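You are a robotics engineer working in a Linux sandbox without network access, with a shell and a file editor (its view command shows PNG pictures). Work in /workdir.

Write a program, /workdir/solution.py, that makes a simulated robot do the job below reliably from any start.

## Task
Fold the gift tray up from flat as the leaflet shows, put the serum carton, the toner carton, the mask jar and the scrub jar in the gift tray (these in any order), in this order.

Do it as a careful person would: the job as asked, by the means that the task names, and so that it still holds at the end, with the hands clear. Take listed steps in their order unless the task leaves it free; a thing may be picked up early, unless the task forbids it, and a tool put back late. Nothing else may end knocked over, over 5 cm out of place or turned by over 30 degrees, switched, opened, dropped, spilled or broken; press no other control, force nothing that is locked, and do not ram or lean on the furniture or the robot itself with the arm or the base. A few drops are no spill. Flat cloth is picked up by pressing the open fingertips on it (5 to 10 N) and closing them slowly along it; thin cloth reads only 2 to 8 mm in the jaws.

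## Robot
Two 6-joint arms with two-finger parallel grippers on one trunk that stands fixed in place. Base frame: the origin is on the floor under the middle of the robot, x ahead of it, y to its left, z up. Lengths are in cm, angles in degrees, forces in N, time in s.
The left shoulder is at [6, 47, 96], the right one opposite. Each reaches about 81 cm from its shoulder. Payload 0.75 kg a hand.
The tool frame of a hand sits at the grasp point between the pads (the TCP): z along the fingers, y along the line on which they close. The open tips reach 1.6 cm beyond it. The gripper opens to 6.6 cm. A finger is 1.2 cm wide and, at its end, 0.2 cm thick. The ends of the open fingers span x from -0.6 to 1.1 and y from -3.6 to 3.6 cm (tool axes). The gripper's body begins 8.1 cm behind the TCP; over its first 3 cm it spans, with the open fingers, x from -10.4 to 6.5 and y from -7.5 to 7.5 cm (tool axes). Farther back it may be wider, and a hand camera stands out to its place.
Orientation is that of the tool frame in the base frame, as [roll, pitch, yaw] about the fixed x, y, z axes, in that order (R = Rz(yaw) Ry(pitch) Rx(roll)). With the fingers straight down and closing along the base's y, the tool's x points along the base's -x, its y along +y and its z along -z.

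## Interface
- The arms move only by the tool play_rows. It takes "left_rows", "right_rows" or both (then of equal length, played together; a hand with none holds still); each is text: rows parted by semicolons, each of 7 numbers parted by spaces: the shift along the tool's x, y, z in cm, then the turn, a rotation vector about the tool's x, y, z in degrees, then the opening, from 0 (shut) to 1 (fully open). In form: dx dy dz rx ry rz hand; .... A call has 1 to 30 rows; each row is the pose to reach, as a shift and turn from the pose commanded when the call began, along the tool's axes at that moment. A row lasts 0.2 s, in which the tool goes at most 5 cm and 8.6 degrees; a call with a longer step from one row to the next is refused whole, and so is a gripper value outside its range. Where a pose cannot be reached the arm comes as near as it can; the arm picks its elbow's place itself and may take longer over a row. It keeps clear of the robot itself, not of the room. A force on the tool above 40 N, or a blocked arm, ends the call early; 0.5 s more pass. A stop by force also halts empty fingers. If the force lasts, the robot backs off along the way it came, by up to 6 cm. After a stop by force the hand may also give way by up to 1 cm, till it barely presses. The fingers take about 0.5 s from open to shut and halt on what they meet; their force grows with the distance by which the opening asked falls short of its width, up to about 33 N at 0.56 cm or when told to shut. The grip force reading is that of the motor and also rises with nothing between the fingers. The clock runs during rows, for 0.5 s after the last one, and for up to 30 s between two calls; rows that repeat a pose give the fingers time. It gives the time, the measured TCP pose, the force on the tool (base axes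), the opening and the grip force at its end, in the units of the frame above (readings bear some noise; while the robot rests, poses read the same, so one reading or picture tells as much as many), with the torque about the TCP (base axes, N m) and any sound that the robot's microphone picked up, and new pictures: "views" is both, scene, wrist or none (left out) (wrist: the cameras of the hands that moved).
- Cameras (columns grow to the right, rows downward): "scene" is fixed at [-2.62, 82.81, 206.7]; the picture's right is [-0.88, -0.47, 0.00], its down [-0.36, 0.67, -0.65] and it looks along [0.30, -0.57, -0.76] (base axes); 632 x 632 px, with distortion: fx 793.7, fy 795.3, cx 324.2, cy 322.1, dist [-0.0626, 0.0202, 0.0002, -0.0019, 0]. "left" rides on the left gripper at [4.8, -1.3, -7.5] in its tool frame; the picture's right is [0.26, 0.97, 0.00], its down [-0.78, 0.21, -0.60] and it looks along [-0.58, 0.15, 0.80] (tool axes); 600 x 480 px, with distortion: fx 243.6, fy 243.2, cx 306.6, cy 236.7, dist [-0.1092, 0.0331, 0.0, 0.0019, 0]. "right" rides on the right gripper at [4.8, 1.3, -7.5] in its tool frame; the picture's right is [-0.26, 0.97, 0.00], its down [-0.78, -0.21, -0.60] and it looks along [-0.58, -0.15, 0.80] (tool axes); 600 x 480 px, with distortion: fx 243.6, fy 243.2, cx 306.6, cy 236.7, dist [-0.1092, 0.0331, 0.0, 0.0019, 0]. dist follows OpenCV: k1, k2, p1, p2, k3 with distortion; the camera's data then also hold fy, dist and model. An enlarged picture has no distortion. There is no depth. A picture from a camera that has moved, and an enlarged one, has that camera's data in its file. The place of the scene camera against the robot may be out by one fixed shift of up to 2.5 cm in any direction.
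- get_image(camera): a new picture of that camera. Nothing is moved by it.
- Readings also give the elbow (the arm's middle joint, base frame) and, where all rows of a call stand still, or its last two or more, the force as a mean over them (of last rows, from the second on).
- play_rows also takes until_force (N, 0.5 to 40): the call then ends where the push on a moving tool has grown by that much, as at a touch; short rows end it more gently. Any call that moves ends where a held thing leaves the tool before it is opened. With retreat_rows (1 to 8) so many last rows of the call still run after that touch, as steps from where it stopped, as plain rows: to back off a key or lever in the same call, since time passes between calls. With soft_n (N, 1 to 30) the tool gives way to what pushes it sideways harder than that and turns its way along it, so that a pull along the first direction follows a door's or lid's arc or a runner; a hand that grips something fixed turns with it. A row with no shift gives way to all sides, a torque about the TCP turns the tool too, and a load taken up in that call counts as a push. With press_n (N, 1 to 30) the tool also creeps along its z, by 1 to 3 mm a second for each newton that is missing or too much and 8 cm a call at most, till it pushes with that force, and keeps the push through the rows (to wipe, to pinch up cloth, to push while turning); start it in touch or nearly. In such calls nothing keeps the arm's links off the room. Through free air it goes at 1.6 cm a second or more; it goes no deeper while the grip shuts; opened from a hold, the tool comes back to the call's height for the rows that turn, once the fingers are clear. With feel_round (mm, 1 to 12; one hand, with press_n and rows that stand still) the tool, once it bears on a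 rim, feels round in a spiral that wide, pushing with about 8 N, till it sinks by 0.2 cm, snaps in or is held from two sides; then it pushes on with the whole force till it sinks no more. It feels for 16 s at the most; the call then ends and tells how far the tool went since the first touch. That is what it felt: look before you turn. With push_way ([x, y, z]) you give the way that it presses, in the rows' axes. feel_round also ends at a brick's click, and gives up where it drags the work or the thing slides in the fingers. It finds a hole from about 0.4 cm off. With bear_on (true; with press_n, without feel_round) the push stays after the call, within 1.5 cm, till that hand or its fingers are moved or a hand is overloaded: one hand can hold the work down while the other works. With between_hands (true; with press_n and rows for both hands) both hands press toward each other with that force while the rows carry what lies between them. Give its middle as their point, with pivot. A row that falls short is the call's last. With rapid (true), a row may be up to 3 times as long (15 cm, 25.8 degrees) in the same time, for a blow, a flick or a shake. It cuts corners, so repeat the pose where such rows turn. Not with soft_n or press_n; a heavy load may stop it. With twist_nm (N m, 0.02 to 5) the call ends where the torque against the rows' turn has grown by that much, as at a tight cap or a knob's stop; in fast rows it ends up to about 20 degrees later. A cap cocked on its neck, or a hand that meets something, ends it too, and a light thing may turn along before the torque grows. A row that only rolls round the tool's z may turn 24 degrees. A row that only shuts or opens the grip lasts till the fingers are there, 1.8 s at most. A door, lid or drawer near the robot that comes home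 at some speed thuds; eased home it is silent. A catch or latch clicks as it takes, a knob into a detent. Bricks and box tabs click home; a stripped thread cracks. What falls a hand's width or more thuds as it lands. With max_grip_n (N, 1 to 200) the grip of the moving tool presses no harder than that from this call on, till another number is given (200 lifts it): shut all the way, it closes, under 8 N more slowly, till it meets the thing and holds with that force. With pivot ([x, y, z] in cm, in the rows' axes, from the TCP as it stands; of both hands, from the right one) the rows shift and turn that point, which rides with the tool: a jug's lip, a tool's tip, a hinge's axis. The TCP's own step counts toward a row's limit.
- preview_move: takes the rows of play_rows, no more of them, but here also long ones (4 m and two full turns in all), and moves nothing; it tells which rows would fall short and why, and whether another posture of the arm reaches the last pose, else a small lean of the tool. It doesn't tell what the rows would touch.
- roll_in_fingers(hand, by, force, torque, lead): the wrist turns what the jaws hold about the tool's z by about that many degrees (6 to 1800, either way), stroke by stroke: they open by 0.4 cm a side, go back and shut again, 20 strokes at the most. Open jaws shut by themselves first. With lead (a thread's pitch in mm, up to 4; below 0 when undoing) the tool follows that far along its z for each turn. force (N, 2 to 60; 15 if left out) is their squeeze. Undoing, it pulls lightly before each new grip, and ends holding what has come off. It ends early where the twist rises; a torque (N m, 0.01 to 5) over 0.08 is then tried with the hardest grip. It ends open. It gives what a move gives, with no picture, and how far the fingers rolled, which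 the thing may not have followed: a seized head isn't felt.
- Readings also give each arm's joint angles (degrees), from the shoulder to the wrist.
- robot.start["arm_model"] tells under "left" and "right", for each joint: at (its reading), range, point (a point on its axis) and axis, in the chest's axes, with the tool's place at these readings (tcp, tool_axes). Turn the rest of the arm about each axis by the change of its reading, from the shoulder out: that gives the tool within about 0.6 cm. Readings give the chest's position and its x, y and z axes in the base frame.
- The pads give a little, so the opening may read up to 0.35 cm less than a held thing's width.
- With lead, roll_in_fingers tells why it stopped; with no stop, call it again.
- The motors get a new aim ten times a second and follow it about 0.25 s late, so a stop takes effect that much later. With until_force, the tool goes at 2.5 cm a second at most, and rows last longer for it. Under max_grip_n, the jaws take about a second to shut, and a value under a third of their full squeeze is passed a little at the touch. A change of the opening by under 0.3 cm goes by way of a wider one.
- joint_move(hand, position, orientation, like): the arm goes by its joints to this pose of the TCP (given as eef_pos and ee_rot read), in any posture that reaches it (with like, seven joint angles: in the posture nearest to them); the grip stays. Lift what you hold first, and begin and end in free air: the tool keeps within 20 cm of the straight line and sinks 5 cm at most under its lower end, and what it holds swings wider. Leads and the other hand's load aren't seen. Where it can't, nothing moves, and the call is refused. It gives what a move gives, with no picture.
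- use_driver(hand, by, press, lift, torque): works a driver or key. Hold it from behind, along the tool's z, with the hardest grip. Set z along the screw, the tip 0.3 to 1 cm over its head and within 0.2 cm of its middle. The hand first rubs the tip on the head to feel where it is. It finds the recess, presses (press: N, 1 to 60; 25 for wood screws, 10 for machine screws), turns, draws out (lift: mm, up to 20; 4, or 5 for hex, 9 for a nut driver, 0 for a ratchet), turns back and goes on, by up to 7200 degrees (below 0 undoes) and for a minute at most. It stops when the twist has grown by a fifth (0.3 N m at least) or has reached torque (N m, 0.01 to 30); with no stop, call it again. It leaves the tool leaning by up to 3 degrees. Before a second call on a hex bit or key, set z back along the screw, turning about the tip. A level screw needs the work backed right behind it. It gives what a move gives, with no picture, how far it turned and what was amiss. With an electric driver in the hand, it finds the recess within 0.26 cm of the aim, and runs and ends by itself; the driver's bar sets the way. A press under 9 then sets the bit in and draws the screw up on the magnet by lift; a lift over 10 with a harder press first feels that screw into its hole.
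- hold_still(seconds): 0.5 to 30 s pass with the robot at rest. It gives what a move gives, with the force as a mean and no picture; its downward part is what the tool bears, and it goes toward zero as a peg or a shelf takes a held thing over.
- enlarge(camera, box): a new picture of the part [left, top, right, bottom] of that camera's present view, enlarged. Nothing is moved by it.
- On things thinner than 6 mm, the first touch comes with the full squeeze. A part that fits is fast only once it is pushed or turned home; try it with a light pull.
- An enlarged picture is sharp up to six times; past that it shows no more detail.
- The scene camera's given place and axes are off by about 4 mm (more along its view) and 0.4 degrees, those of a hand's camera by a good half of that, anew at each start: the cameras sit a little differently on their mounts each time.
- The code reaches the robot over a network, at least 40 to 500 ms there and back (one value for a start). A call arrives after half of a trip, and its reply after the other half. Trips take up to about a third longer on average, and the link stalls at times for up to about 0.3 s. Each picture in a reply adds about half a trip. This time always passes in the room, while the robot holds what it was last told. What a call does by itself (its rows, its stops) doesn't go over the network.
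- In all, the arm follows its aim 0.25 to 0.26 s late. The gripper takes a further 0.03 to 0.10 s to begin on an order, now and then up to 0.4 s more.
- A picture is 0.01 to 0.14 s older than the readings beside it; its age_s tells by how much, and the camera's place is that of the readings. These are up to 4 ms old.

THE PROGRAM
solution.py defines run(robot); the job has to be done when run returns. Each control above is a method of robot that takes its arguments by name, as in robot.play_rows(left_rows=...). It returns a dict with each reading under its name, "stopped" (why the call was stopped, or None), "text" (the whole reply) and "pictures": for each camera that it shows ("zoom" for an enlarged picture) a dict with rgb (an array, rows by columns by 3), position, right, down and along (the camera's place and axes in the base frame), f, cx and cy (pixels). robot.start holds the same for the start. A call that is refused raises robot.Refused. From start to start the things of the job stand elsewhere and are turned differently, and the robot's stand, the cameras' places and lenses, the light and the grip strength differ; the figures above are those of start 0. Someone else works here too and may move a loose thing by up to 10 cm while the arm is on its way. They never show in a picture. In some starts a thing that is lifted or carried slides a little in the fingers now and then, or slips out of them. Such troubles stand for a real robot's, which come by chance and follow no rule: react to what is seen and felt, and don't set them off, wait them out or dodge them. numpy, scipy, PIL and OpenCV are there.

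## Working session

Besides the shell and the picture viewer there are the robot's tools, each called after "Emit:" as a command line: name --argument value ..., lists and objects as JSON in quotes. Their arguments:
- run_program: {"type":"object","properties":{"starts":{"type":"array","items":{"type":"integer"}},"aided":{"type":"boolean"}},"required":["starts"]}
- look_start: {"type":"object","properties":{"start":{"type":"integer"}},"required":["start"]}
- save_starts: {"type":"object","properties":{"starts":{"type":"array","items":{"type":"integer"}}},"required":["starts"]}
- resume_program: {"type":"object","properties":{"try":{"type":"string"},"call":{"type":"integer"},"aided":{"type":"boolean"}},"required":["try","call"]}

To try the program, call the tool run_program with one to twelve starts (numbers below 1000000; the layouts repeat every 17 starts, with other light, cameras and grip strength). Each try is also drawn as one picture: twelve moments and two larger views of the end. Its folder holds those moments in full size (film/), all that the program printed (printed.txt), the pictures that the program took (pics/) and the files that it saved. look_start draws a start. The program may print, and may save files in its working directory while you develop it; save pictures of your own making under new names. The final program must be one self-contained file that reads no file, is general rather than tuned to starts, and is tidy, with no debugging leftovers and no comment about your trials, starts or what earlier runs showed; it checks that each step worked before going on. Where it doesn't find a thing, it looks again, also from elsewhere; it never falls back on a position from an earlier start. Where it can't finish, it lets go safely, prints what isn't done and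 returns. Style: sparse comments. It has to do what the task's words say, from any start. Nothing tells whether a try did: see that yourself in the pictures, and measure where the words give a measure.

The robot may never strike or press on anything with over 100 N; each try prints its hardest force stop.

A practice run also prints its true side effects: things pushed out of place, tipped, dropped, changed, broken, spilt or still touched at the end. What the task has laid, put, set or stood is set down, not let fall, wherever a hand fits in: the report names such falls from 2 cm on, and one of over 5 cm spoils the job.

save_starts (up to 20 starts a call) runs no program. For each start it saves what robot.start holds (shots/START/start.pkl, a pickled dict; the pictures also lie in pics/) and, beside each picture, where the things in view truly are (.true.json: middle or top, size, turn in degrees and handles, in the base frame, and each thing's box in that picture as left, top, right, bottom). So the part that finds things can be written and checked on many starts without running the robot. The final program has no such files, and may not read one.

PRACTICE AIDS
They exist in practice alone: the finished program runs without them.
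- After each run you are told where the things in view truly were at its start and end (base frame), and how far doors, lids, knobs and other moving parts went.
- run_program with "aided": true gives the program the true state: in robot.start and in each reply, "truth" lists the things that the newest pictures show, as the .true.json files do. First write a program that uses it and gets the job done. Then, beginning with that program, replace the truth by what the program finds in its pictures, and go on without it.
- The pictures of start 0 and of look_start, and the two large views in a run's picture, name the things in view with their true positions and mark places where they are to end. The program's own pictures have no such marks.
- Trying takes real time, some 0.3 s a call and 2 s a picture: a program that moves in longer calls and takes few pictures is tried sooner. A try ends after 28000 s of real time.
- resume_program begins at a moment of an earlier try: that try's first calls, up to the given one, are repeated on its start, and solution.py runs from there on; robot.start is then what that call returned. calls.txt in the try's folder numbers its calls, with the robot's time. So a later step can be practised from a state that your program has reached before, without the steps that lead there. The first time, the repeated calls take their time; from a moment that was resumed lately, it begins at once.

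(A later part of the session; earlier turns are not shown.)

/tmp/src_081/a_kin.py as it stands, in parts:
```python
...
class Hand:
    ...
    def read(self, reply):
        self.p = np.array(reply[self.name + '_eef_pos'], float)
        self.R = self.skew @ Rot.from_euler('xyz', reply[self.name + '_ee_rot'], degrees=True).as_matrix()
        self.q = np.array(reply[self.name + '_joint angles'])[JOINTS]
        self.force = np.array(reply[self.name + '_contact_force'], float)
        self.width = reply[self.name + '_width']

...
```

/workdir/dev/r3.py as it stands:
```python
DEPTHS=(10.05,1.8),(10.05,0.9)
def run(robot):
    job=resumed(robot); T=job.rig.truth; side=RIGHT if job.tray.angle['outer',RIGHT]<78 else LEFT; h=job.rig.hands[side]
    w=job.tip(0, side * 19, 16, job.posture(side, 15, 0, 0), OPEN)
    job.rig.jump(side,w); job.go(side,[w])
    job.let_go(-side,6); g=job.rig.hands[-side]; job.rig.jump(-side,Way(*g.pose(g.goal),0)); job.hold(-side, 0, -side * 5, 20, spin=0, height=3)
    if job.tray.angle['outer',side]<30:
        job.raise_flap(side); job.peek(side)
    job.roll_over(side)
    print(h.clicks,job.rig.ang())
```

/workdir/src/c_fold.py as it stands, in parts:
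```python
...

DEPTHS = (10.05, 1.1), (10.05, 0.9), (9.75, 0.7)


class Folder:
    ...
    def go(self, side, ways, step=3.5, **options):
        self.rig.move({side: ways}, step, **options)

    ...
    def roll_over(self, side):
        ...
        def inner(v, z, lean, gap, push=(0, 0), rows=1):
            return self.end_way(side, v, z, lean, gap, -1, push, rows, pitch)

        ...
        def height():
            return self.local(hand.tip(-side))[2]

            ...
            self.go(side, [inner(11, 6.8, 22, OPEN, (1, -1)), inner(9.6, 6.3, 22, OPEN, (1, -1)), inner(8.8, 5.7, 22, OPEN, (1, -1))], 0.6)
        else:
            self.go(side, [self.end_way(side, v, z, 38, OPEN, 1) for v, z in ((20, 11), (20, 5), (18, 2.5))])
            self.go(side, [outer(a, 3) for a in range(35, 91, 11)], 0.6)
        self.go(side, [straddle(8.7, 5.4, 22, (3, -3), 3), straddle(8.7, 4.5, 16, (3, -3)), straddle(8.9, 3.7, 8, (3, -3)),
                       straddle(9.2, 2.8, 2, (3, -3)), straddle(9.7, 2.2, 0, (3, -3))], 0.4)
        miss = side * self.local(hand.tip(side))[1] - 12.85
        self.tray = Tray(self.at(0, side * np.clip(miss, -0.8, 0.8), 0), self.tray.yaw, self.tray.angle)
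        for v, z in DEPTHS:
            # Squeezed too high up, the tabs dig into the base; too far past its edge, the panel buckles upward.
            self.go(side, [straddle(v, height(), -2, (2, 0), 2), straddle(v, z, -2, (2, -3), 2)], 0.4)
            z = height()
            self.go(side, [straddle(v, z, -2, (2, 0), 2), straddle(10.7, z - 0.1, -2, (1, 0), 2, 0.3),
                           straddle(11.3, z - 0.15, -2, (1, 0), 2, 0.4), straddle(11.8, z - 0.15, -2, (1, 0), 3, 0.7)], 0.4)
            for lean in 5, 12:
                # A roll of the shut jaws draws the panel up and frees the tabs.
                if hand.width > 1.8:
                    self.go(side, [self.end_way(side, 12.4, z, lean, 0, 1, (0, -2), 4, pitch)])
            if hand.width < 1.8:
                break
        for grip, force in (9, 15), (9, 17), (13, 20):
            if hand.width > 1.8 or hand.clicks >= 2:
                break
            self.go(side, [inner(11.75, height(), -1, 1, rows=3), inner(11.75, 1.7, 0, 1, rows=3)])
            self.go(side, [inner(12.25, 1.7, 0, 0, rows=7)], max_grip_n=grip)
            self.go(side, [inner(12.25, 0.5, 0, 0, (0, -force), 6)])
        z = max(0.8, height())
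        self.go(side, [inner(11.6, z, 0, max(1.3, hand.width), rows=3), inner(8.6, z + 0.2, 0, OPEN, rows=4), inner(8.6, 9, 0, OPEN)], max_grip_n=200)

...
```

Emit:
resume_program --try "071_start102" --call 242 --aided true

```text
start 102: the program ran to its end; ended at 552 s after 18 calls; force stops 0; side effects: gift tray is still touched; picture: runs/082_start102/film.png
truly, at the start (base frame, cm): gift tray middle [51.9, 1.5, 74.9], turned -90.0 degrees; serum carton middle [58.6, 28.6, 76.5], turned 174.0 degrees; gift tray inside top [52.3, 1.5, 75.1], turned -90.0 degrees; toner carton middle [66.9, -30.9, 76.5], turned 141.0 degrees; mask jar middle [57.6, 35.8, 76.8], turned 168.0 degrees; scrub jar middle [41.6, -23.2, 76.8], turned 66.0 degrees; gift tray left front ear middle [42.3, 16.9, 74.9], turned to 0.0 degrees (shut 90.0, open 0.0); gift tray right front ear middle [42.4, -13.9, 74.9], turned to 0.0 degrees (shut 90.0, open 0.0); gift tray front wall middle [42.2, 1.5, 74.9], turned to 0.0 degrees (shut 90.0, open 0.0); gift tray left outer wall middle [51.8, 16.7, 74.9], turned to 0.0 degrees (shut 90.0, open 0.0); gift tray left wall top middle [51.8, 19.6, 74.9], turned to 0.0 degrees (shut 90.0, open 0.0); gift tray left inner wall middle [51.8, 22.4, 74.9], turned to 0.0 degrees (shut 90.0, open 0.0); gift tray right outer wall middle [52.0, -13.6, 74.9], turned to 0.0 degrees (shut 90.0, open 0.0); gift tray right wall top middle [52.0, -16.5, 74.9], turned to 0.0 degrees (shut 90.0, open 0.0); blue work board middle [53.9, 1.5, 74.4], turned -90.0 degrees; gift tray right inner wall middle [52.0, -19.4, 74.9], turned to 0.0 degrees (shut 90.0, open 0.0)
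truly, at the end (base frame, cm): gift tray middle [42.7, 2.0, 74.9], turned -93.0 degrees; gift tray inside top [43.1, 2.0, 75.1], turned -93.0 degrees; toner carton middle [67.0, -30.9, 76.5], turned 141.0 degrees; mask jar middle [57.6, 35.9, 76.8], turned 168.0 degrees; scrub jar middle [41.9, -31.3, 76.8], turned 67.0 degrees; gift tray right wall top middle [42.1, -10.2, 80.1], turned to 82.2 degrees (shut 90.0, open 0.0); gift tray right inner wall middle [42.1, -9.8, 77.6], turned to 96.9 degrees (shut 90.0, open 0.0); gift tray left front ear middle [39.4, 14.5, 77.3], turned to 90.0 degrees (shut 90.0, open 0.0); gift tray right outer wall middle [42.1, -10.6, 77.5], turned to 89.5 degrees (shut 90.0, open 0.0); gift tray right back ear middle [46.0, -10.4, 77.3], turned to 89.6 degrees (shut 90.0, open 0.0); gift tray back wall middle [49.8, 1.7, 77.5], turned to 91.3 degrees (shut 90.0, open 0.0); gift tray left outer wall middle [43.5, 17.2, 75.0], turned to 0.1 degrees (shut 90.0, open 0.0); gift tray front wall middle [35.6, 2.4, 77.5], turned to 91.3 degrees (shut 90.0, open 0.0); gift tray left wall top middle [43.6, 20.0, 75.0], turned to -0.0 degrees (shut 90.0, open 0.0); blue work board middle [54.0, 1.5, 74.4], turned -90.0 degrees; gift tray left inner wall middle [43.7, 22.9, 75.0], turned to -0.0 degrees (shut 90.0, open 0.0)
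truly, parts that move: gift tray left front ear turns from 90 (shut) to 0 (open) degrees: 0 at the start, 0 to 90.1 on the way, 90 at the end; gift tray right front ear turns from 90 (shut) to 0 (open) degrees: 0 at the start, 0 to 90.1 on the way, 89.6 at the end; gift tray front wall turns from 90 (shut) to 0 (open) degrees: 0 at the start, 0 to 91.5 on the way, 91.3 at the end; gift tray left outer wall turns from 90 (shut) to 0 (open) degrees: 0 at the start, 0 to 0.1 on the way, 0.1 at the end; gift tray left wall top turns from 90 (shut) to 0 (open) degrees: 0 at the start, 0 to 0 on the way, -0 at the end; gift tray left inner wall turns from 90 (shut) to 0 (open) degrees: 0 at the start, 0 to 0 on the way, -0 at the end; gift tray right outer wall turns from 90 (shut) to 0 (open) degrees: 0 at the start, 0 to 90.5 on the way, 89.5 at the end; gift tray right wall top turns from 90 (shut) to 0 (open) degrees: 0 at the start, 0 to 100.3 on the way, 82.2 at the end
2 bw=91 fw=91 lbe=87 lfe=90 rbe=90 rfe=90 riw=97 row=90 rwt=82 T42.7,2.0,-3
```

```bash
cd /workdir; W=200 ./lg 082_start102 'roll_over|click'
```

```text
[8] roll_over r [0.2 -20.7 4.7][0.2 -18 5.8] w2.92 e[0.2 0.1 0 ] o-0.1 F[1 0 2.] row=48 rwt=53 T42.7,1.9,-3
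[9] roll_over r [0.1 -18.6 4.3][0.1 -12.5 6.8] w6.58 e[0.1 0.2 -0.1] o-0.1 F[-6 -5 2.] row=76 rwt=56 T42.7,1.9,-3
[10] roll_over r [-0.1 -15 3.2][-0.1 -8.9 5.7] w6.59 e[-0.1 -0.1 -0 ] o-0.1 F[-4 -6 2.] riw=4 row=90 rwt=82 T42.7,1.9,-3
[11] roll_over r [0.1 -12.8 2.4][0.2 -9.8 2.4] w2.96 e[0.2 -0.1 0.2] o-0.1 F[-6 -11 8.] riw=44 row=90 rwt=100 T42.7,1.9,-3
[13] roll_over r [-0.1 -12.9 1.7][-0 -10.2 1.6] w2.72 e[-0 -0.2 -0.2] o-0.1 F[-2 -6 4.] riw=55 row=90 rwt=99 T42.7,2.0,-3
[14] roll_over r [-0.1 -12.8 1.6][-0.1 -11.9 1.5] w0.85 e[-0.1 -0.5 0.1] o-0.1 F[2 0 0.] riw=111 row=90 rwt=69 T42.7,2.0,-3
[15] roll_over r [-0.1 -12.9 1.5][-0.1 -11.9 1.5] w1.00 e[-0.1 -0.1 -0.2] o-0.1 F[3 5 -5.] riw=107 row=90 rwt=73 T42.7,2.0,-3
[16] roll_over r [-0.1 -12.8 1.5][-0.1 -11.9 1.5] w0.87 e[-0.1 -0.1 -0.2] o-0.1 F[7 8 -0.] riw=106 row=90 rwt=74 T42.7,2.0,-3
 >> heard: click, click
[17] roll_over r [-0.1 -12.8 0.8][-0.1 -11.9 0.8] w0.91 e[-0.1 -0.1 0.3] o-0.1 F[-4 -3 21.] riw=99 row=90 rwt=81 T42.7,2.0,-3
[18] roll_over r [0 -15.2 8.9][0 -8.6 8.8] w6.60 e[0 0 -0.1] o-0.1 F[-1 -1 -3.] riw=97 row=90 rwt=82 T42.7,2.0,-3
```

```bash
cd /workdir; sed -i 's/^DEPTHS=.*/DEPTHS=(10.3,2.4),(10.05,0.9)/' dev/r3.py; ./mkres dev/r3.py 071_start102:242
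```

```text
(no output)
```

Emit:
resume_program --try "071_start102" --call 242 --aided true

```text
start 102: the program ran to its end; ended at 555 s after 20 calls; force stops 0; side effects: gift tray is still touched; picture: runs/083_start102/film.png
truly, at the start (base frame, cm): gift tray middle [51.9, 1.5, 74.9], turned -90.0 degrees; serum carton middle [58.6, 28.6, 76.5], turned 174.0 degrees; gift tray inside top [52.3, 1.5, 75.1], turned -90.0 degrees; toner carton middle [66.9, -30.9, 76.5], turned 141.0 degrees; mask jar middle [57.6, 35.8, 76.8], turned 168.0 degrees; scrub jar middle [41.6, -23.2, 76.8], turned 66.0 degrees; gift tray left front ear middle [42.3, 16.9, 74.9], turned to 0.0 degrees (shut 90.0, open 0.0); gift tray right front ear middle [42.4, -13.9, 74.9], turned to 0.0 degrees (shut 90.0, open 0.0); gift tray front wall middle [42.2, 1.5, 74.9], turned to 0.0 degrees (shut 90.0, open 0.0); gift tray left outer wall middle [51.8, 16.7, 74.9], turned to 0.0 degrees (shut 90.0, open 0.0); gift tray left wall top middle [51.8, 19.6, 74.9], turned to 0.0 degrees (shut 90.0, open 0.0); gift tray left inner wall middle [51.8, 22.4, 74.9], turned to 0.0 degrees (shut 90.0, open 0.0); gift tray right outer wall middle [52.0, -13.6, 74.9], turned to 0.0 degrees (shut 90.0, open 0.0); gift tray right wall top middle [52.0, -16.5, 74.9], turned to 0.0 degrees (shut 90.0, open 0.0); blue work board middle [53.9, 1.5, 74.4], turned -90.0 degrees; gift tray right inner wall middle [52.0, -19.4, 74.9], turned to 0.0 degrees (shut 90.0, open 0.0)
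truly, at the end (base frame, cm): gift tray middle [42.6, 2.1, 74.9], turned -93.0 degrees; gift tray inside top [43.0, 2.1, 75.1], turned -93.0 degrees; toner carton middle [67.0, -30.9, 76.5], turned 141.0 degrees; mask jar middle [57.6, 35.9, 76.8], turned 168.0 degrees; scrub jar middle [41.8, -31.3, 76.8], turned 67.0 degrees; gift tray right wall top middle [42.0, -10.1, 80.1], turned to 83.5 degrees (shut 90.0, open 0.0); gift tray right inner wall middle [42.0, -9.8, 77.6], turned to 95.6 degrees (shut 90.0, open 0.0); gift tray right outer wall middle [42.0, -10.5, 77.5], turned to 89.5 degrees (shut 90.0, open 0.0); gift tray left front ear middle [39.4, 14.5, 77.3], turned to 89.9 degrees (shut 90.0, open 0.0); gift tray right back ear middle [45.9, -10.3, 77.3], turned to 89.6 degrees (shut 90.0, open 0.0); gift tray back wall middle [49.7, 1.8, 77.5], turned to 91.3 degrees (shut 90.0, open 0.0); gift tray left outer wall middle [43.4, 17.2, 75.0], turned to 0.1 degrees (shut 90.0, open 0.0); gift tray front wall middle [35.6, 2.5, 77.5], turned to 91.3 degrees (shut 90.0, open 0.0); gift tray left wall top middle [43.6, 20.1, 75.0], turned to -0.0 degrees (shut 90.0, open 0.0); blue work board middle [54.0, 1.5, 74.4], turned -90.0 degrees; gift tray left inner wall middle [43.7, 23.0, 75.0], turned to -0.0 degrees (shut 90.0, open 0.0)
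truly, parts that move: gift tray left front ear turns from 90 (shut) to 0 (open) degrees: 0 at the start, 0 to 90.1 on the way, 89.9 at the end; gift tray right front ear turns from 90 (shut) to 0 (open) degrees: 0 at the start, 0 to 90.5 on the way, 89.6 at the end; gift tray front wall turns from 90 (shut) to 0 (open) degrees: 0 at the start, 0 to 91.5 on the way, 91.3 at the end; gift tray left outer wall turns from 90 (shut) to 0 (open) degrees: 0 at the start, 0 to 0.1 on the way, 0.1 at the end; gift tray left wall top turns from 90 (shut) to 0 (open) degrees: 0 at the start, 0 to 0 on the way, -0 at the end; gift tray left inner wall turns from 90 (shut) to 0 (open) degrees: 0 at the start, 0 to 0 on the way, -0 at the end; gift tray right outer wall turns from 90 (shut) to 0 (open) degrees: 0 at the start, 0 to 90.5 on the way, 89.5 at the end; gift tray right wall top turns from 90 (shut) to 0 (open) degrees: 0 at the start, 0 to 99.9 on the way, 83.5 at the end
2 bw=91 fw=91 lbe=87 lfe=90 rbe=90 rfe=90 riw=96 row=90 rwt=84 T42.6,2.1,-3
```

```bash
cd /workdir; W=200 ./lg 083_start102 'roll_over|click' | tail -n +4
```

```text
[12] roll_over r [-0 -12.7 2.3][0 -9.6 2.4] w3.10 e[0 0 0.1] o-0.1 F[-6 -11 5.] riw=44 row=90 rwt=100 T42.7,2.0,-3
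[14] roll_over r [-0 -12.8 2.3][0 -10.7 2.2] w2.13 e[0 -0.3 -0.2] o-0.1 F[-6 -12 1.] riw=61 row=90 rwt=97 T42.7,2.0,-3
[15] roll_over r [-0.3 -12.7 2.2][-0.3 -10.7 2.2] w2.00 e[-0.2 0.1 0.2] o-0.1 F[3 2 1.] riw=71 row=90 rwt=90 T42.7,2.1,-3
[16] roll_over r [-0.3 -12.7 2.3][-0.3 -11.7 2.3] w0.96 e[-0.3 0.2 0.1] o-0.1 F[3 5 1.] riw=108 row=90 rwt=70 T42.7,2.1,-3
 >> heard: click, click
[17] roll_over r [-0.1 -12.8 1.7][-0.1 -11.9 1.7] w0.97 e[-0.1 -0.1 -0 ] o-0.1 F[-3 -2 4.] riw=99 row=90 rwt=81 T42.7,2.1,-3
[18] roll_over r [-0.1 -12.8 1.5][-0.1 -11.9 1.5] w0.91 e[-0.1 -0.1 -0.2] o-0.1 F[-2 -1 4.] riw=99 row=90 rwt=82 T42.7,2.1,-3
[19] roll_over r [-0.1 -12.8 0.4][-0.1 -11.8 0.4] w0.92 e[-0.1 -0.1 -0.1] o-0.1 F[-1 2 17.] riw=97 row=90 rwt=83 T42.7,2.1,-3
[20] roll_over r [-0.1 -15.2 8.7][-0.1 -8.6 8.7] w6.61 e[-0.1 0 -0.3] o-0.1 F[0 -1 -2.] riw=96 row=90 rwt=84 T42.6,2.1,-3
```

```bash
cd /workdir; python3 - <<'E'
p='src/c_fold.py'; s=open(p).read()
a=s.index("        for grip, force in (9, 15)"); b=s.index("        z = max(0.8, height())")
s=s[:a]+'''        for grip, lean, z, force in PRESSES:
            # The jaws draw the panel down, by sliding along the wall or by rolling back.
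            if hand.width > 1.8 or hand.clicks >= 2:
                break
            self.go(side, [inner(11.75, height(), -1, 1, rows=3), inner(11.75, 1.7, lean, 1, rows=3)])
            self.go(side, [inner(12.25, 1.7, lean, 0, rows=7)], max_grip_n=grip)
            self.go(side, [inner(12.25, z, -lean / 4, 0, (0, -force), 6)])
'''+s[b:]
s=s.replace("for lean in 5, 12:","for lean in 6, 13, 20:")
s=s.replace("DEPTHS = (10.05, 1.1), (10.05, 0.9), (9.75, 0.7)\n","DEPTHS = (10.05, 1.25), (10.05, 1), (9.75, 0.8)\nPRESSES = (9, 0, 0.5, 15), (11, 0, 0.5, 17), (30, 16, 1.5, 10), (30, 16, 1.5, 10)\n")
open(p,'w').write(s)
E
sed -i 's/^DEPTHS=.*/PRESSES=(30,16,1.5,10),(30,16,1.5,10),(9,0,0.5,15)/' dev/r3.py; ./mkres dev/r3.py 071_start102:242
```

```text
(no output)
```

Emit:
resume_program --try "071_start102" --call 242 --aided true

```text
start 102: the program ran to its end; ended at 552 s after 19 calls; force stops 0; side effects: gift tray is still touched; picture: runs/084_start102/film.png
truly, at the start (base frame, cm): gift tray middle [51.9, 1.5, 74.9], turned -90.0 degrees; serum carton middle [58.6, 28.6, 76.5], turned 174.0 degrees; gift tray inside top [52.3, 1.5, 75.1], turned -90.0 degrees; toner carton middle [66.9, -30.9, 76.5], turned 141.0 degrees; mask jar middle [57.6, 35.8, 76.8], turned 168.0 degrees; scrub jar middle [41.6, -23.2, 76.8], turned 66.0 degrees; gift tray left front ear middle [42.3, 16.9, 74.9], turned to 0.0 degrees (shut 90.0, open 0.0); gift tray right front ear middle [42.4, -13.9, 74.9], turned to 0.0 degrees (shut 90.0, open 0.0); gift tray front wall middle [42.2, 1.5, 74.9], turned to 0.0 degrees (shut 90.0, open 0.0); gift tray left outer wall middle [51.8, 16.7, 74.9], turned to 0.0 degrees (shut 90.0, open 0.0);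 gift tray left wall top middle [51.8, 19.6, 74.9], turned to 0.0 degrees (shut 90.0, open 0.0); gift tray left inner wall middle [51.8, 22.4, 74.9], turned to 0.0 degrees (shut 90.0, open 0.0); gift tray right outer wall middle [52.0, -13.6, 74.9], turned to 0.0 degrees (shut 90.0, open 0.0); gift tray right wall top middle [52.0, -16.5, 74.9], turned to 0.0 degrees (shut 90.0, open 0.0); blue work board middle [53.9, 1.5, 74.4], turned -90.0 degrees; gift tray right inner wall middle [52.0, -19.4, 74.9], turned to 0.0 degrees (shut 90.0, open 0.0)
truly, at the end (base frame, cm): gift tray middle [42.5, 1.9, 74.9], turned -94.0 degrees; gift tray inside top [42.9, 1.9, 75.1], turned -94.0 degrees; toner carton middle [67.0, -30.9, 76.5], turned 141.0 degrees; mask jar middle [57.6, 35.8, 76.8], turned 168.0 degrees; scrub jar middle [41.9, -31.3, 76.8], turned 67.0 degrees; gift tray right wall top middle [41.8, -10.3, 80.1], turned to 79.7 degrees (shut 90.0, open 0.0); gift tray right inner wall middle [41.8, -10.0, 77.7], turned to 99.4 degrees (shut 90.0, open 0.0); gift tray right outer wall middle [41.8, -10.7, 77.5], turned to 89.6 degrees (shut 90.0, open 0.0); gift tray left front ear middle [39.4, 14.4, 77.3], turned to 90.0 degrees (shut 90.0, open 0.0); gift tray right back ear middle [45.7, -10.6, 77.3], turned to 89.6 degrees (shut 90.0, open 0.0); gift tray back wall middle [49.6, 1.5, 77.5], turned to 91.3 degrees (shut 90.0, open 0.0); gift tray front wall middle [35.5, 2.4, 77.5], turned to 91.3 degrees (shut 90.0, open 0.0); gift tray left outer wall middle [43.5, 17.0, 75.0], turned to 0.1 degrees (shut 90.0, open 0.0); gift tray left wall top middle [43.7, 19.9, 75.0], turned to -0.0 degrees (shut 90.0, open 0.0); blue work board middle [54.0, 1.5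, 74.4], turned -90.0 degrees; gift tray left inner wall middle [43.9, 22.8, 75.0], turned to -0.0 degrees (shut 90.0, open 0.0)
truly, parts that move: gift tray left front ear turns from 90 (shut) to 0 (open) degrees: 0 at the start, 0 to 90.1 on the way, 90 at the end; gift tray right front ear turns from 90 (shut) to 0 (open) degrees: 0 at the start, 0 to 90.1 on the way, 89.6 at the end; gift tray front wall turns from 90 (shut) to 0 (open) degrees: 0 at the start, 0 to 91.5 on the way, 91.3 at the end; gift tray left outer wall turns from 90 (shut) to 0 (open) degrees: 0 at the start, 0 to 0.1 on the way, 0.1 at the end; gift tray left wall top turns from 90 (shut) to 0 (open) degrees: 0 at the start, 0 to 0 on the way, -0 at the end; gift tray left inner wall turns from 90 (shut) to 0 (open) degrees: 0 at the start, 0 to 0 on the way, -0 at the end; gift tray right outer wall turns from 90 (shut) to 0 (open) degrees: 0 at the start, 0 to 90.5 on the way, 89.6 at the end; gift tray right wall top turns from 90 (shut) to 0 (open) degrees: 0 at the start, 0 to 99.8 on the way, 79.7 at the end
2 bw=91 fw=91 lbe=87 lfe=90 rbe=90 rfe=90 riw=99 row=90 rwt=80 T42.5,1.9,-4
```

```bash
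cd /workdir; W=200 ./lg 084_start102 'roll_over|click' | tail -n +4
```

```text
[12] roll_over r [0.1 -12.7 2.5][0.2 -9.6 2.5] w3.05 e[0.1 -0 0.3] o-0.1 F[-4 -10 7.] riw=42 row=90 rwt=100 T42.7,2.0,-3
[14] roll_over r [-0.1 -12.9 1.3][-0.1 -10.2 1.3] w2.71 e[-0.1 -0.3 0 ] o-0.1 F[-3 -7 7.] riw=56 row=90 rwt=100 T42.7,2.0,-3
[15] roll_over r [-0.1 -12.9 1.3][-0 -12 1.3] w0.85 e[-0 -0.6 0.2] o-0.1 F[1 -0 3.] riw=110 row=90 rwt=70 T42.7,2.0,-3
[16] roll_over r [-0.1 -12.7 1 ][-0.1 -11.2 1.5] w1.57 e[-0.1 0.2 -0.3] o-0.1 F[11 14 -2.] riw=109 row=90 rwt=70 T42.7,2.0,-3
[17] roll_over r [-0.2 -12.8 1.1][-0.2 -11.3 1.5] w1.56 e[-0.2 0.2 -0.4] o-0.1 F[9 14 -6.] riw=104 row=89 rwt=69 T42.7,2.0,-3
 >> heard: click, click
[18] roll_over r [-0.3 -13 1.3][-0.3 -12.1 1.2] w0.87 e[-0.3 -0.3 -0.2] o-0.1 F[-6 -7 12.] riw=101 row=90 rwt=80 T42.5,1.9,-4
[19] roll_over r [-0 -15.5 8.8][0 -9 8.8] w6.59 e[-0 -0.3 -0.2] o-0.1 F[-0 -1 -3.] riw=99 row=90 rwt=80 T42.5,1.9,-4
```

```bash
cd /workdir; python3 - <<'E'
p='src/c_fold.py'; s=open(p).read()
s=s.replace("DEPTHS = (10.05, 1.25), (10.05, 1), (9.75, 0.8)\nPRESSES = (9, 0, 0.5, 15), (11, 0, 0.5, 17), (30, 16, 1.5, 10), (30, 16, 1.5, 10)\n\n\n","")
s=s.replace("in DEPTHS:","in (10.05, 1.25), (10.05, 1), (9.75, 0.8):").replace("in PRESSES:","in (9, 0, 0.5, 15), (11, 0, 0.5, 17), (30, 12, 1.4, 10), (13, 0, 0.5, 20):")
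open(p,'w').write(s)
E
sed -i '/^PRESSES=/d' dev/r3.py; ./mk3 dev/dbg.py; sed -n 1,8p src/c_fold.py
```

```text
# ---------------------------------------------------------------- folding

class Folder:
    """The folding moves. Places are in the tray's frame: u to the back, v to the left, z above the board."""

    def at(self, u, v, z):
        return self.tray.origin + self.tray.axes @ [u, v, z]
```

Emit:
run_program --starts '[149,133,134,135]' --aided true

```text
start 149: the program ran to its end; ended at 784 s after 375 calls; force stops 0; side effects: none; picture: runs/085_start149/film.png
truly, at the start (base frame, cm): gift tray middle [39.0, -5.0, 74.9], turned -89.0 degrees; serum carton middle [43.3, 32.0, 76.4], turned -35.0 degrees; gift tray inside top [39.4, -5.0, 75.1], turned -89.0 degrees; toner carton middle [57.4, -1.1, 76.5], turned 132.0 degrees; mask jar middle [30.1, 36.4, 76.0], turned -174.0 degrees; scrub jar middle [31.5, -32.0, 76.8], turned -93.0 degrees; gift tray left inner wall middle [38.7, 15.9, 74.9], turned to 0.0 degrees (shut 90.0, open 0.0); gift tray left wall top middle [38.8, 13.0, 74.9], turned to 0.0 degrees (shut 90.0, open 0.0); gift tray left outer wall middle [38.8, 10.1, 74.9], turned to 0.0 degrees (shut 90.0, open 0.0); gift tray left back ear middle [48.4, 10.6, 74.9], turned to 0.0 degrees (shut 90.0, open 0.0); gift tray left front ear middle [29.2, 10.3, 74.9], turned to 0.0 degrees (shut 90.0, open 0.0); gift tray front wall middle [29.3, -5.1, 74.9], turned to 0.0 degrees (shut 90.0, open 0.0); blue work board middle [41.0, -5.0, 74.4], turned -89.0 degrees; gift tray right front ear middle [29.7, -20.6, 74.9], turned to 0.0 degrees (shut 90.0, open 0.0); gift tray right outer wall middle [39.2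, -20.2, 74.9], turned to 0.0 degrees (shut 90.0, open 0.0); gift tray right wall top middle [39.3, -23.0, 74.9], turned to 0.0 degrees (shut 90.0, open 0.0)
truly, at the end (base frame, cm): gift tray middle [40.8, -5.0, 74.9], turned -88.0 degrees; serum carton middle [40.1, 2.1, 76.8], turned 2.0 degrees; gift tray inside top [41.2, -5.0, 75.1], turned -88.0 degrees; toner carton middle [41.5, -12.3, 76.8], turned 1.0 degrees; mask jar middle [37.5, -5.4, 77.1], turned 169.0 degrees; scrub jar middle [43.8, -4.4, 77.1], turned -90.0 degrees; gift tray right wall top middle [41.2, -17.2, 80.0], turned to 92.8 degrees (shut 90.0, open 0.0); gift tray left wall top middle [40.4, 7.3, 80.0], turned to 93.1 degrees (shut 90.0, open 0.0); gift tray right outer wall middle [41.2, -17.6, 77.5], turned to 89.5 degrees (shut 90.0, open 0.0); gift tray left outer wall middle [40.4, 7.6, 77.5], turned to 89.5 degrees (shut 90.0, open 0.0); gift tray right inner wall middle [41.2, -16.9, 77.5], turned to 86.4 degrees (shut 90.0, open 0.0); gift tray left inner wall middle [40.4, 6.9, 77.5], turned to 86.1 degrees (shut 90.0, open 0.0); gift tray right front ear middle [37.1, -17.4, 77.5], turned to 89.6 degrees (shut 90.0, open 0.0); gift tray left front ear middle [36.3, 7.1, 77.5], turned to 89.6 degrees (shut 90.0, open 0.0); gift tray front wall middle [33.5, -5.2, 77.5], turned to 87.2 degrees (shut 90.0, open 0.0); gift tray back wall middle [47.9, -4.7, 77.5], turned to 91.5 degrees (shut 90.0, open 0.0)
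truly, parts that move: gift tray left inner wall turns from 90 (shut) to 0 (open) degrees: 0 at the start, 0 to 110.9 on the way, 86.1 at the end; gift tray left wall top turns from 90 (shut) to 0 (open) degrees: 0 at the start, 0 to 99.5 on the way, 93.1 at the end; gift tray left outer wall turns from 90 (shut) to 0 (open) degrees: 0 at the start, 0 to 90.5 on the way, 89.5 at the end; gift tray left back ear turns from 90 (shut) to 0 (open) degrees: 0 at the start, -78.9 to 166.2 on the way, 89.6 at the end; gift tray left front ear turns from 90 (shut) to 0 (open) degrees: 0 at the start, -39 to 170.7 on the way, 89.6 at the end; gift tray front wall turns from 90 (shut) to 0 (open) degrees: 0 at the start, 0 to 149.5 on the way, 87.2 at the end; gift tray right front ear turns from 90 (shut) to 0 (open) degrees: 0 at the start, -39 to 167.9 on the way, 89.6 at the end; gift tray right outer wall turns from 90 (shut) to 0 (open) degrees: 0 at the start, 0 to 90.5 on the way, 89.5 at the end
retried: {'put the toner carton in the tray': 2}
The tray is folded and packed.

start 133: the program ran to its end; ended at 655 s after 340 calls; force stops 0; side effects: none; picture: runs/085_start133/film.png
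truly, at the start (base frame, cm): gift tray middle [45.8, -4.1, 74.9], turned -88.0 degrees; serum carton middle [60.1, 27.8, 76.5], turned 41.0 degrees; gift tray inside top [46.2, -4.1, 75.1], turned -88.0 degrees; toner carton middle [61.4, -33.9, 76.5], turned 122.0 degrees; mask jar middle [48.1, 26.3, 76.8], turned 167.0 degrees; scrub jar middle [35.3, -34.9, 76.8], turned -84.0 degrees; gift tray left inner wall middle [44.9, 16.7, 74.9], turned to 0.0 degrees (shut 90.0, open 0.0); gift tray left front ear middle [35.6, 10.9, 74.9], turned to 0.0 degrees (shut 90.0, open 0.0); gift tray left wall top middle [45.0, 13.9, 74.9], turned to 0.0 degrees (shut 90.0, open 0.0); gift tray left outer wall middle [45.1, 11.0, 74.9], turned to 0.0 degrees (shut 90.0, open 0.0); gift tray left back ear middle [54.7, 11.7, 74.9], turned to 0.0 degrees (shut 90.0, open 0.0); gift tray right front ear middle [36.8, -20.0, 74.9], turned to 0.0 degrees (shut 90.0, open 0.0); gift tray right outer wall middle [46.4, -19.3, 74.9], turned to 0.0 degrees (shut 90.0, open 0.0); gift tray right wall top middle [46.5, -22.2, 74.9], turned to 0.0 degrees (shut 90.0, open 0.0); gift tray right inner wall middle [46.6, -25.0, 74.9], turned to 0.0 degrees (shut 90.0, open 0.0); gift tray front wall middle [36.0, -4.5, 74.9], turned to 0.0 degrees (shut 90.0, open 0.0)
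truly, at the end (base frame, cm): gift tray middle [40.4, -4.8, 74.9], turned -89.0 degrees; serum carton middle [41.0, 2.9, 76.8], turned -1.0 degrees; gift tray inside top [40.8, -4.8, 75.1], turned -89.0 degrees; toner carton middle [41.0, -12.3, 76.8], turned -179.0 degrees; mask jar middle [38.2, -4.3, 77.1], turned 167.0 degrees; scrub jar middle [43.5, -5.0, 77.1], turned -79.0 degrees; gift tray right wall top middle [40.6, -17.1, 80.0], turned to 92.3 degrees (shut 90.0, open 0.0); gift tray left wall top middle [40.2, 7.5, 80.0], turned to 91.7 degrees (shut 90.0, open 0.0); gift tray right outer wall middle [40.6, -17.4, 77.5], turned to 89.5 degrees (shut 90.0, open 0.0); gift tray left outer wall middle [40.2, 7.8, 77.5], turned to 89.5 degrees (shut 90.0, open 0.0); gift tray right inner wall middle [40.6, -16.7, 77.5], turned to 86.9 degrees (shut 90.0, open 0.0); gift tray left inner wall middle [40.2, 7.1, 77.5], turned to 87.5 degrees (shut 90.0, open 0.0); gift tray back wall middle [47.5, -4.7, 77.5], turned to 91.5 degrees (shut 90.0, open 0.0); gift tray front wall middle [33.3, -4.9, 77.5], turned to 91.5 degrees (shut 90.0, open 0.0); blue work board middle [47.8, -4.1, 74.4], turned -88.0 degrees; pink face cloth middle [38.7, -54.6, 76.0]
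truly, parts that move: gift tray left inner wall turns from 90 (shut) to 0 (open) degrees: 0 at the start, 0 to 110.9 on the way, 87.5 at the end; gift tray left front ear turns from 90 (shut) to 0 (open) degrees: 0 at the start, -78.6 to 162.6 on the way, 89.6 at the end; gift tray left wall top turns from 90 (shut) to 0 (open) degrees: 0 at the start, 0 to 99.8 on the way, 91.7 at the end; gift tray left outer wall turns from 90 (shut) to 0 (open) degrees: 0 at the start, 0 to 90.5 on the way, 89.5 at the end; gift tray left back ear turns from 90 (shut) to 0 (open) degrees: 0 at the start, -76.9 to 172 on the way, 89.6 at the end; gift tray right front ear turns from 90 (shut) to 0 (open) degrees: 0 at the start, -78.6 to 162.2 on the way, 89.6 at the end; gift tray right outer wall turns from 90 (shut) to 0 (open) degrees: 0 at the start, 0 to 90.5 on the way, 89.5 at the end; gift tray right wall top turns from 90 (shut) to 0 (open) degrees: 0 at the start, 0 to 99.4 on the way, 92.3 at the end
retried: {}
The tray is folded and packed.

start 134: the program ran to its end; ended at 708 s after 388 calls; force stops 1, the hardest at 59 N; side effects: none; picture: runs/085_start134/film.png
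truly, at the start (base frame, cm): gift tray middle [46.1, 6.9, 74.9], turned -91.0 degrees; serum carton middle [48.4, 44.5, 76.4], turned -94.0 degrees; gift tray inside top [46.5, 6.9, 75.1], turned -91.0 degrees; toner carton middle [49.9, -23.4, 76.5], turned 117.0 degrees; mask jar middle [63.6, 28.7, 76.8], turned -133.0 degrees; scrub jar middle [62.2, -13.6, 76.8], turned -41.0 degrees; gift tray right front ear middle [36.3, -8.4, 74.9], turned to 0.0 degrees (shut 90.0, open 0.0); gift tray left front ear middle [36.8, 22.5, 74.9], turned to 0.0 degrees (shut 90.0, open 0.0); gift tray left inner wall middle [46.5, 27.7, 74.9], turned to 0.0 degrees (shut 90.0, open 0.0); gift tray left wall top middle [46.4, 24.9, 74.9], turned to 0.0 degrees (shut 90.0, open 0.0); gift tray right wall top middle [45.8, -11.2, 74.9], turned to 0.0 degrees (shut 90.0, open 0.0); gift tray right inner wall middle [45.8, -14.0, 74.9], turned to 0.0 degrees (shut 90.0, open 0.0); gift tray right outer wall middle [45.9, -8.3, 74.9], turned to 0.0 degrees (shut 90.0, open 0.0); gift tray left outer wall middle [46.4, 22.0, 74.9], turned to 0.0 degrees (shut 90.0, open 0.0); gift tray front wall middle [36.4, 7.0, 74.9], turned to 0.0 degrees (shut 90.0, open 0.0); gift tray left back ear middle [56.0, 22.1, 74.9], turned to 0.0 degrees (shut 90.0, open 0.0)
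truly, at the end (base frame, cm): gift tray middle [36.3, 8.5, 74.9], turned -83.0 degrees; serum carton middle [35.9, 16.2, 76.8], turned -173.0 degrees; gift tray inside top [36.7, 8.5, 75.1], turned -83.0 degrees; toner carton middle [36.9, 1.1, 76.8], turned -174.0 degrees; mask jar middle [39.6, 9.4, 77.1], turned -126.0 degrees; scrub jar middle [34.0, 8.0, 77.1], turned -55.0 degrees; gift tray left wall top middle [34.9, 20.7, 80.0], turned to 93.4 degrees (shut 90.0, open 0.0); gift tray right wall top middle [37.7, -3.7, 80.0], turned to 92.9 degrees (shut 90.0, open 0.0); gift tray left outer wall middle [34.9, 21.0, 77.5], turned to 89.5 degrees (shut 90.0, open 0.0); gift tray right outer wall middle [37.8, -4.0, 77.5], turned to 89.5 degrees (shut 90.0, open 0.0); gift tray left inner wall middle [35.0, 20.3, 77.5], turned to 85.8 degrees (shut 90.0, open 0.0); gift tray right inner wall middle [37.7, -3.3, 77.5], turned to 86.3 degrees (shut 90.0, open 0.0); gift tray left back ear middle [38.8, 21.1, 77.3], turned to 89.6 degrees (shut 90.0, open 0.0); gift tray front wall middle [29.3, 7.7, 77.5], turned to 91.4 degrees (shut 90.0, open 0.0); gift tray back wall middle [43.4, 9.3, 77.5], turned to 91.5 degrees (shut 90.0, open 0.0); blue work board middle [48.2, 6.8, 74.4], turned -91.0 degrees
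truly, parts that move: gift tray right front ear turns from 90 (shut) to 0 (open) degrees: 0 at the start, -68.6 to 172 on the way, 89.6 at the end; gift tray left front ear turns from 90 (shut) to 0 (open) degrees: 0 at the start, -68.6 to 171.4 on the way, 89.6 at the end; gift tray left inner wall turns from 90 (shut) to 0 (open) degrees: 0 at the start, 0 to 108.9 on the way, 85.8 at the end; gift tray left wall top turns from 90 (shut) to 0 (open) degrees: 0 at the start, 0 to 99.6 on the way, 93.4 at the end; gift tray right wall top turns from 90 (shut) to 0 (open) degrees: 0 at the start, 0 to 99 on the way, 92.9 at the end; gift tray right inner wall turns from 90 (shut) to 0 (open) degrees: 0 at the start, 0 to 110.8 on the way, 86.3 at the end; gift tray right outer wall turns from 90 (shut) to 0 (open) degrees: 0 at the start, 0 to 90.5 on the way, 89.5 at the end; gift tray left outer wall turns from 90 (shut) to 0 (open) degrees: 0 at the start, 0 to 90.5 on the way, 89.5 at the end
stopped in row 11 (left hand): the force on the tool passed its limit at 59 N (the readings are from after the
retried: {'fold in the left front ear': 2, 'fold in the left back ear': 2}
The tray is folded and packed.

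start 135: the program ran to its end; ended at 291 s after 180 calls; force stops 2, the hardest at 40 N; side effects: none; picture: runs/085_start135/film.png
truly, at the start (base frame, cm): gift tray middle [43.8, -9.3, 74.9], turned -89.0 degrees; serum carton middle [41.3, 32.9, 75.7], turned -177.0 degrees; gift tray inside top [44.2, -9.3, 75.1], turned -89.0 degrees; toner carton middle [60.9, -30.5, 76.5], turned -88.0 degrees; mask jar middle [31.8, 21.2, 76.8], turned 28.0 degrees; scrub jar middle [61.0, -40.9, 76.8], turned 49.0 degrees; gift tray left front ear middle [34.1, 6.0, 74.9], turned to 0.0 degrees (shut 90.0, open 0.0); gift tray left inner wall middle [43.6, 11.6, 74.9], turned to 0.0 degrees (shut 90.0, open 0.0); gift tray left wall top middle [43.6, 8.7, 74.9], turned to 0.0 degrees (shut 90.0, open 0.0); gift tray front wall middle [34.1, -9.4, 74.9], turned to 0.0 degrees (shut 90.0, open 0.0); gift tray left outer wall middle [43.7, 5.9, 74.9], turned to 0.0 degrees (shut 90.0, open 0.0); gift tray right front ear middle [34.4, -24.8, 74.9], turned to 0.0 degrees (shut 90.0, open 0.0); gift tray right outer wall middle [44.0, -24.4, 74.9], turned to 0.0 degrees (shut 90.0, open 0.0); blue work board middle [45.8, -9.3, 74.4], turned -89.0 degrees; gift tray right wall top middle [44.0, -27.3, 74.9], turned to 0.0 degrees (shut 90.0, open 0.0); gift tray left back ear middle [53.3, 6.2, 74.9], turned to 0.0 degrees (shut 90.0, open 0.0)
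truly, at the end (base frame, cm): gift tray middle [39.7, -9.2, 74.9], turned -92.0 degrees; serum carton middle [41.3, 32.9, 75.7], turned -177.0 degrees; gift tray inside top [40.1, -9.2, 75.1], turned -92.0 degrees; toner carton middle [60.9, -30.6, 76.5], turned -88.0 degrees; mask jar middle [31.9, 21.1, 76.8], turned 28.0 degrees; scrub jar middle [61.1, -41.0, 76.8], turned 49.0 degrees; gift tray left front ear middle [31.5, 6.6, 76.7], turned to 0.6 degrees (shut 90.0, open 0.0); gift tray left wall top middle [40.5, 8.9, 75.0], turned to -0.0 degrees (shut 90.0, open 0.0); gift tray left outer wall middle [40.4, 6.0, 75.0], turned to 0.5 degrees (shut 90.0, open 0.0); gift tray left inner wall middle [40.6, 11.7, 75.0], turned to 0.0 degrees (shut 90.0, open 0.0); gift tray right wall top middle [39.0, -27.2, 75.0], turned to -0.0 degrees (shut 90.0, open 0.0); gift tray right outer wall middle [39.1, -24.3, 75.0], turned to 0.5 degrees (shut 90.0, open 0.0); gift tray right front ear middle [30.2, -24.2, 76.7], turned to 0.9 degrees (shut 90.0, open 0.0); gift tray right inner wall middle [38.9, -30.0, 75.0], turned to -0.0 degrees (shut 90.0, open 0.0); gift tray left back ear middle [49.8, 5.9, 75.8], turned to 0.3 degrees (shut 90.0, open 0.0); gift tray right back ear middle [48.5, -25.0, 75.8], turned to 0.2 degrees (shut 90.0, open 0.0)
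truly, parts that move: gift tray left front ear turns from 90 (shut) to 0 (open) degrees: 0 at the start, -1.8 to 0.7 on the way, 0.6 at the end; gift tray left inner wall turns from 90 (shut) to 0 (open) degrees: 0 at the start, 0 to 0 on the way, 0 at the end; gift tray left wall top turns from 90 (shut) to 0 (open) degrees: 0 at the start, 0 to 0 on the way, -0 at the end; gift tray front wall turns from 90 (shut) to 0 (open) degrees: 0 at the start, -0.3 to 90.5 on the way, 43.9 at the end; gift tray left outer wall turns from 90 (shut) to 0 (open) degrees: 0 at the start, 0 to 2.4 on the way, 0.5 at the end; gift tray right front ear turns from 90 (shut) to 0 (open) degrees: 0 at the start, 0 to 0.9 on the way, 0.9 at the end; gift tray right outer wall turns from 90 (shut) to 0 (open) degrees: 0 at the start, 0 to 2.1 on the way, 0.5 at the end; gift tray right wall top turns from 90 (shut) to 0 (open) degrees: 0 at the start, 0 to 0 on the way, -0 at the end
the front edge of the blank does not come up
the front edge of the blank does not come up
stopped in row 4 (left hand): the force on the tool passed its limit at 40 N (the readings are from after the 
stopped in row 4 (left hand): the force on the tool passed its limit at 40 N (the readings are from after the 
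the front edge of the blank does not come up
retried: {'raise the front wall': 6}
Not done: raise the front wall; raise the back wall; fold in the right front ear; fold in the right back ear;
```

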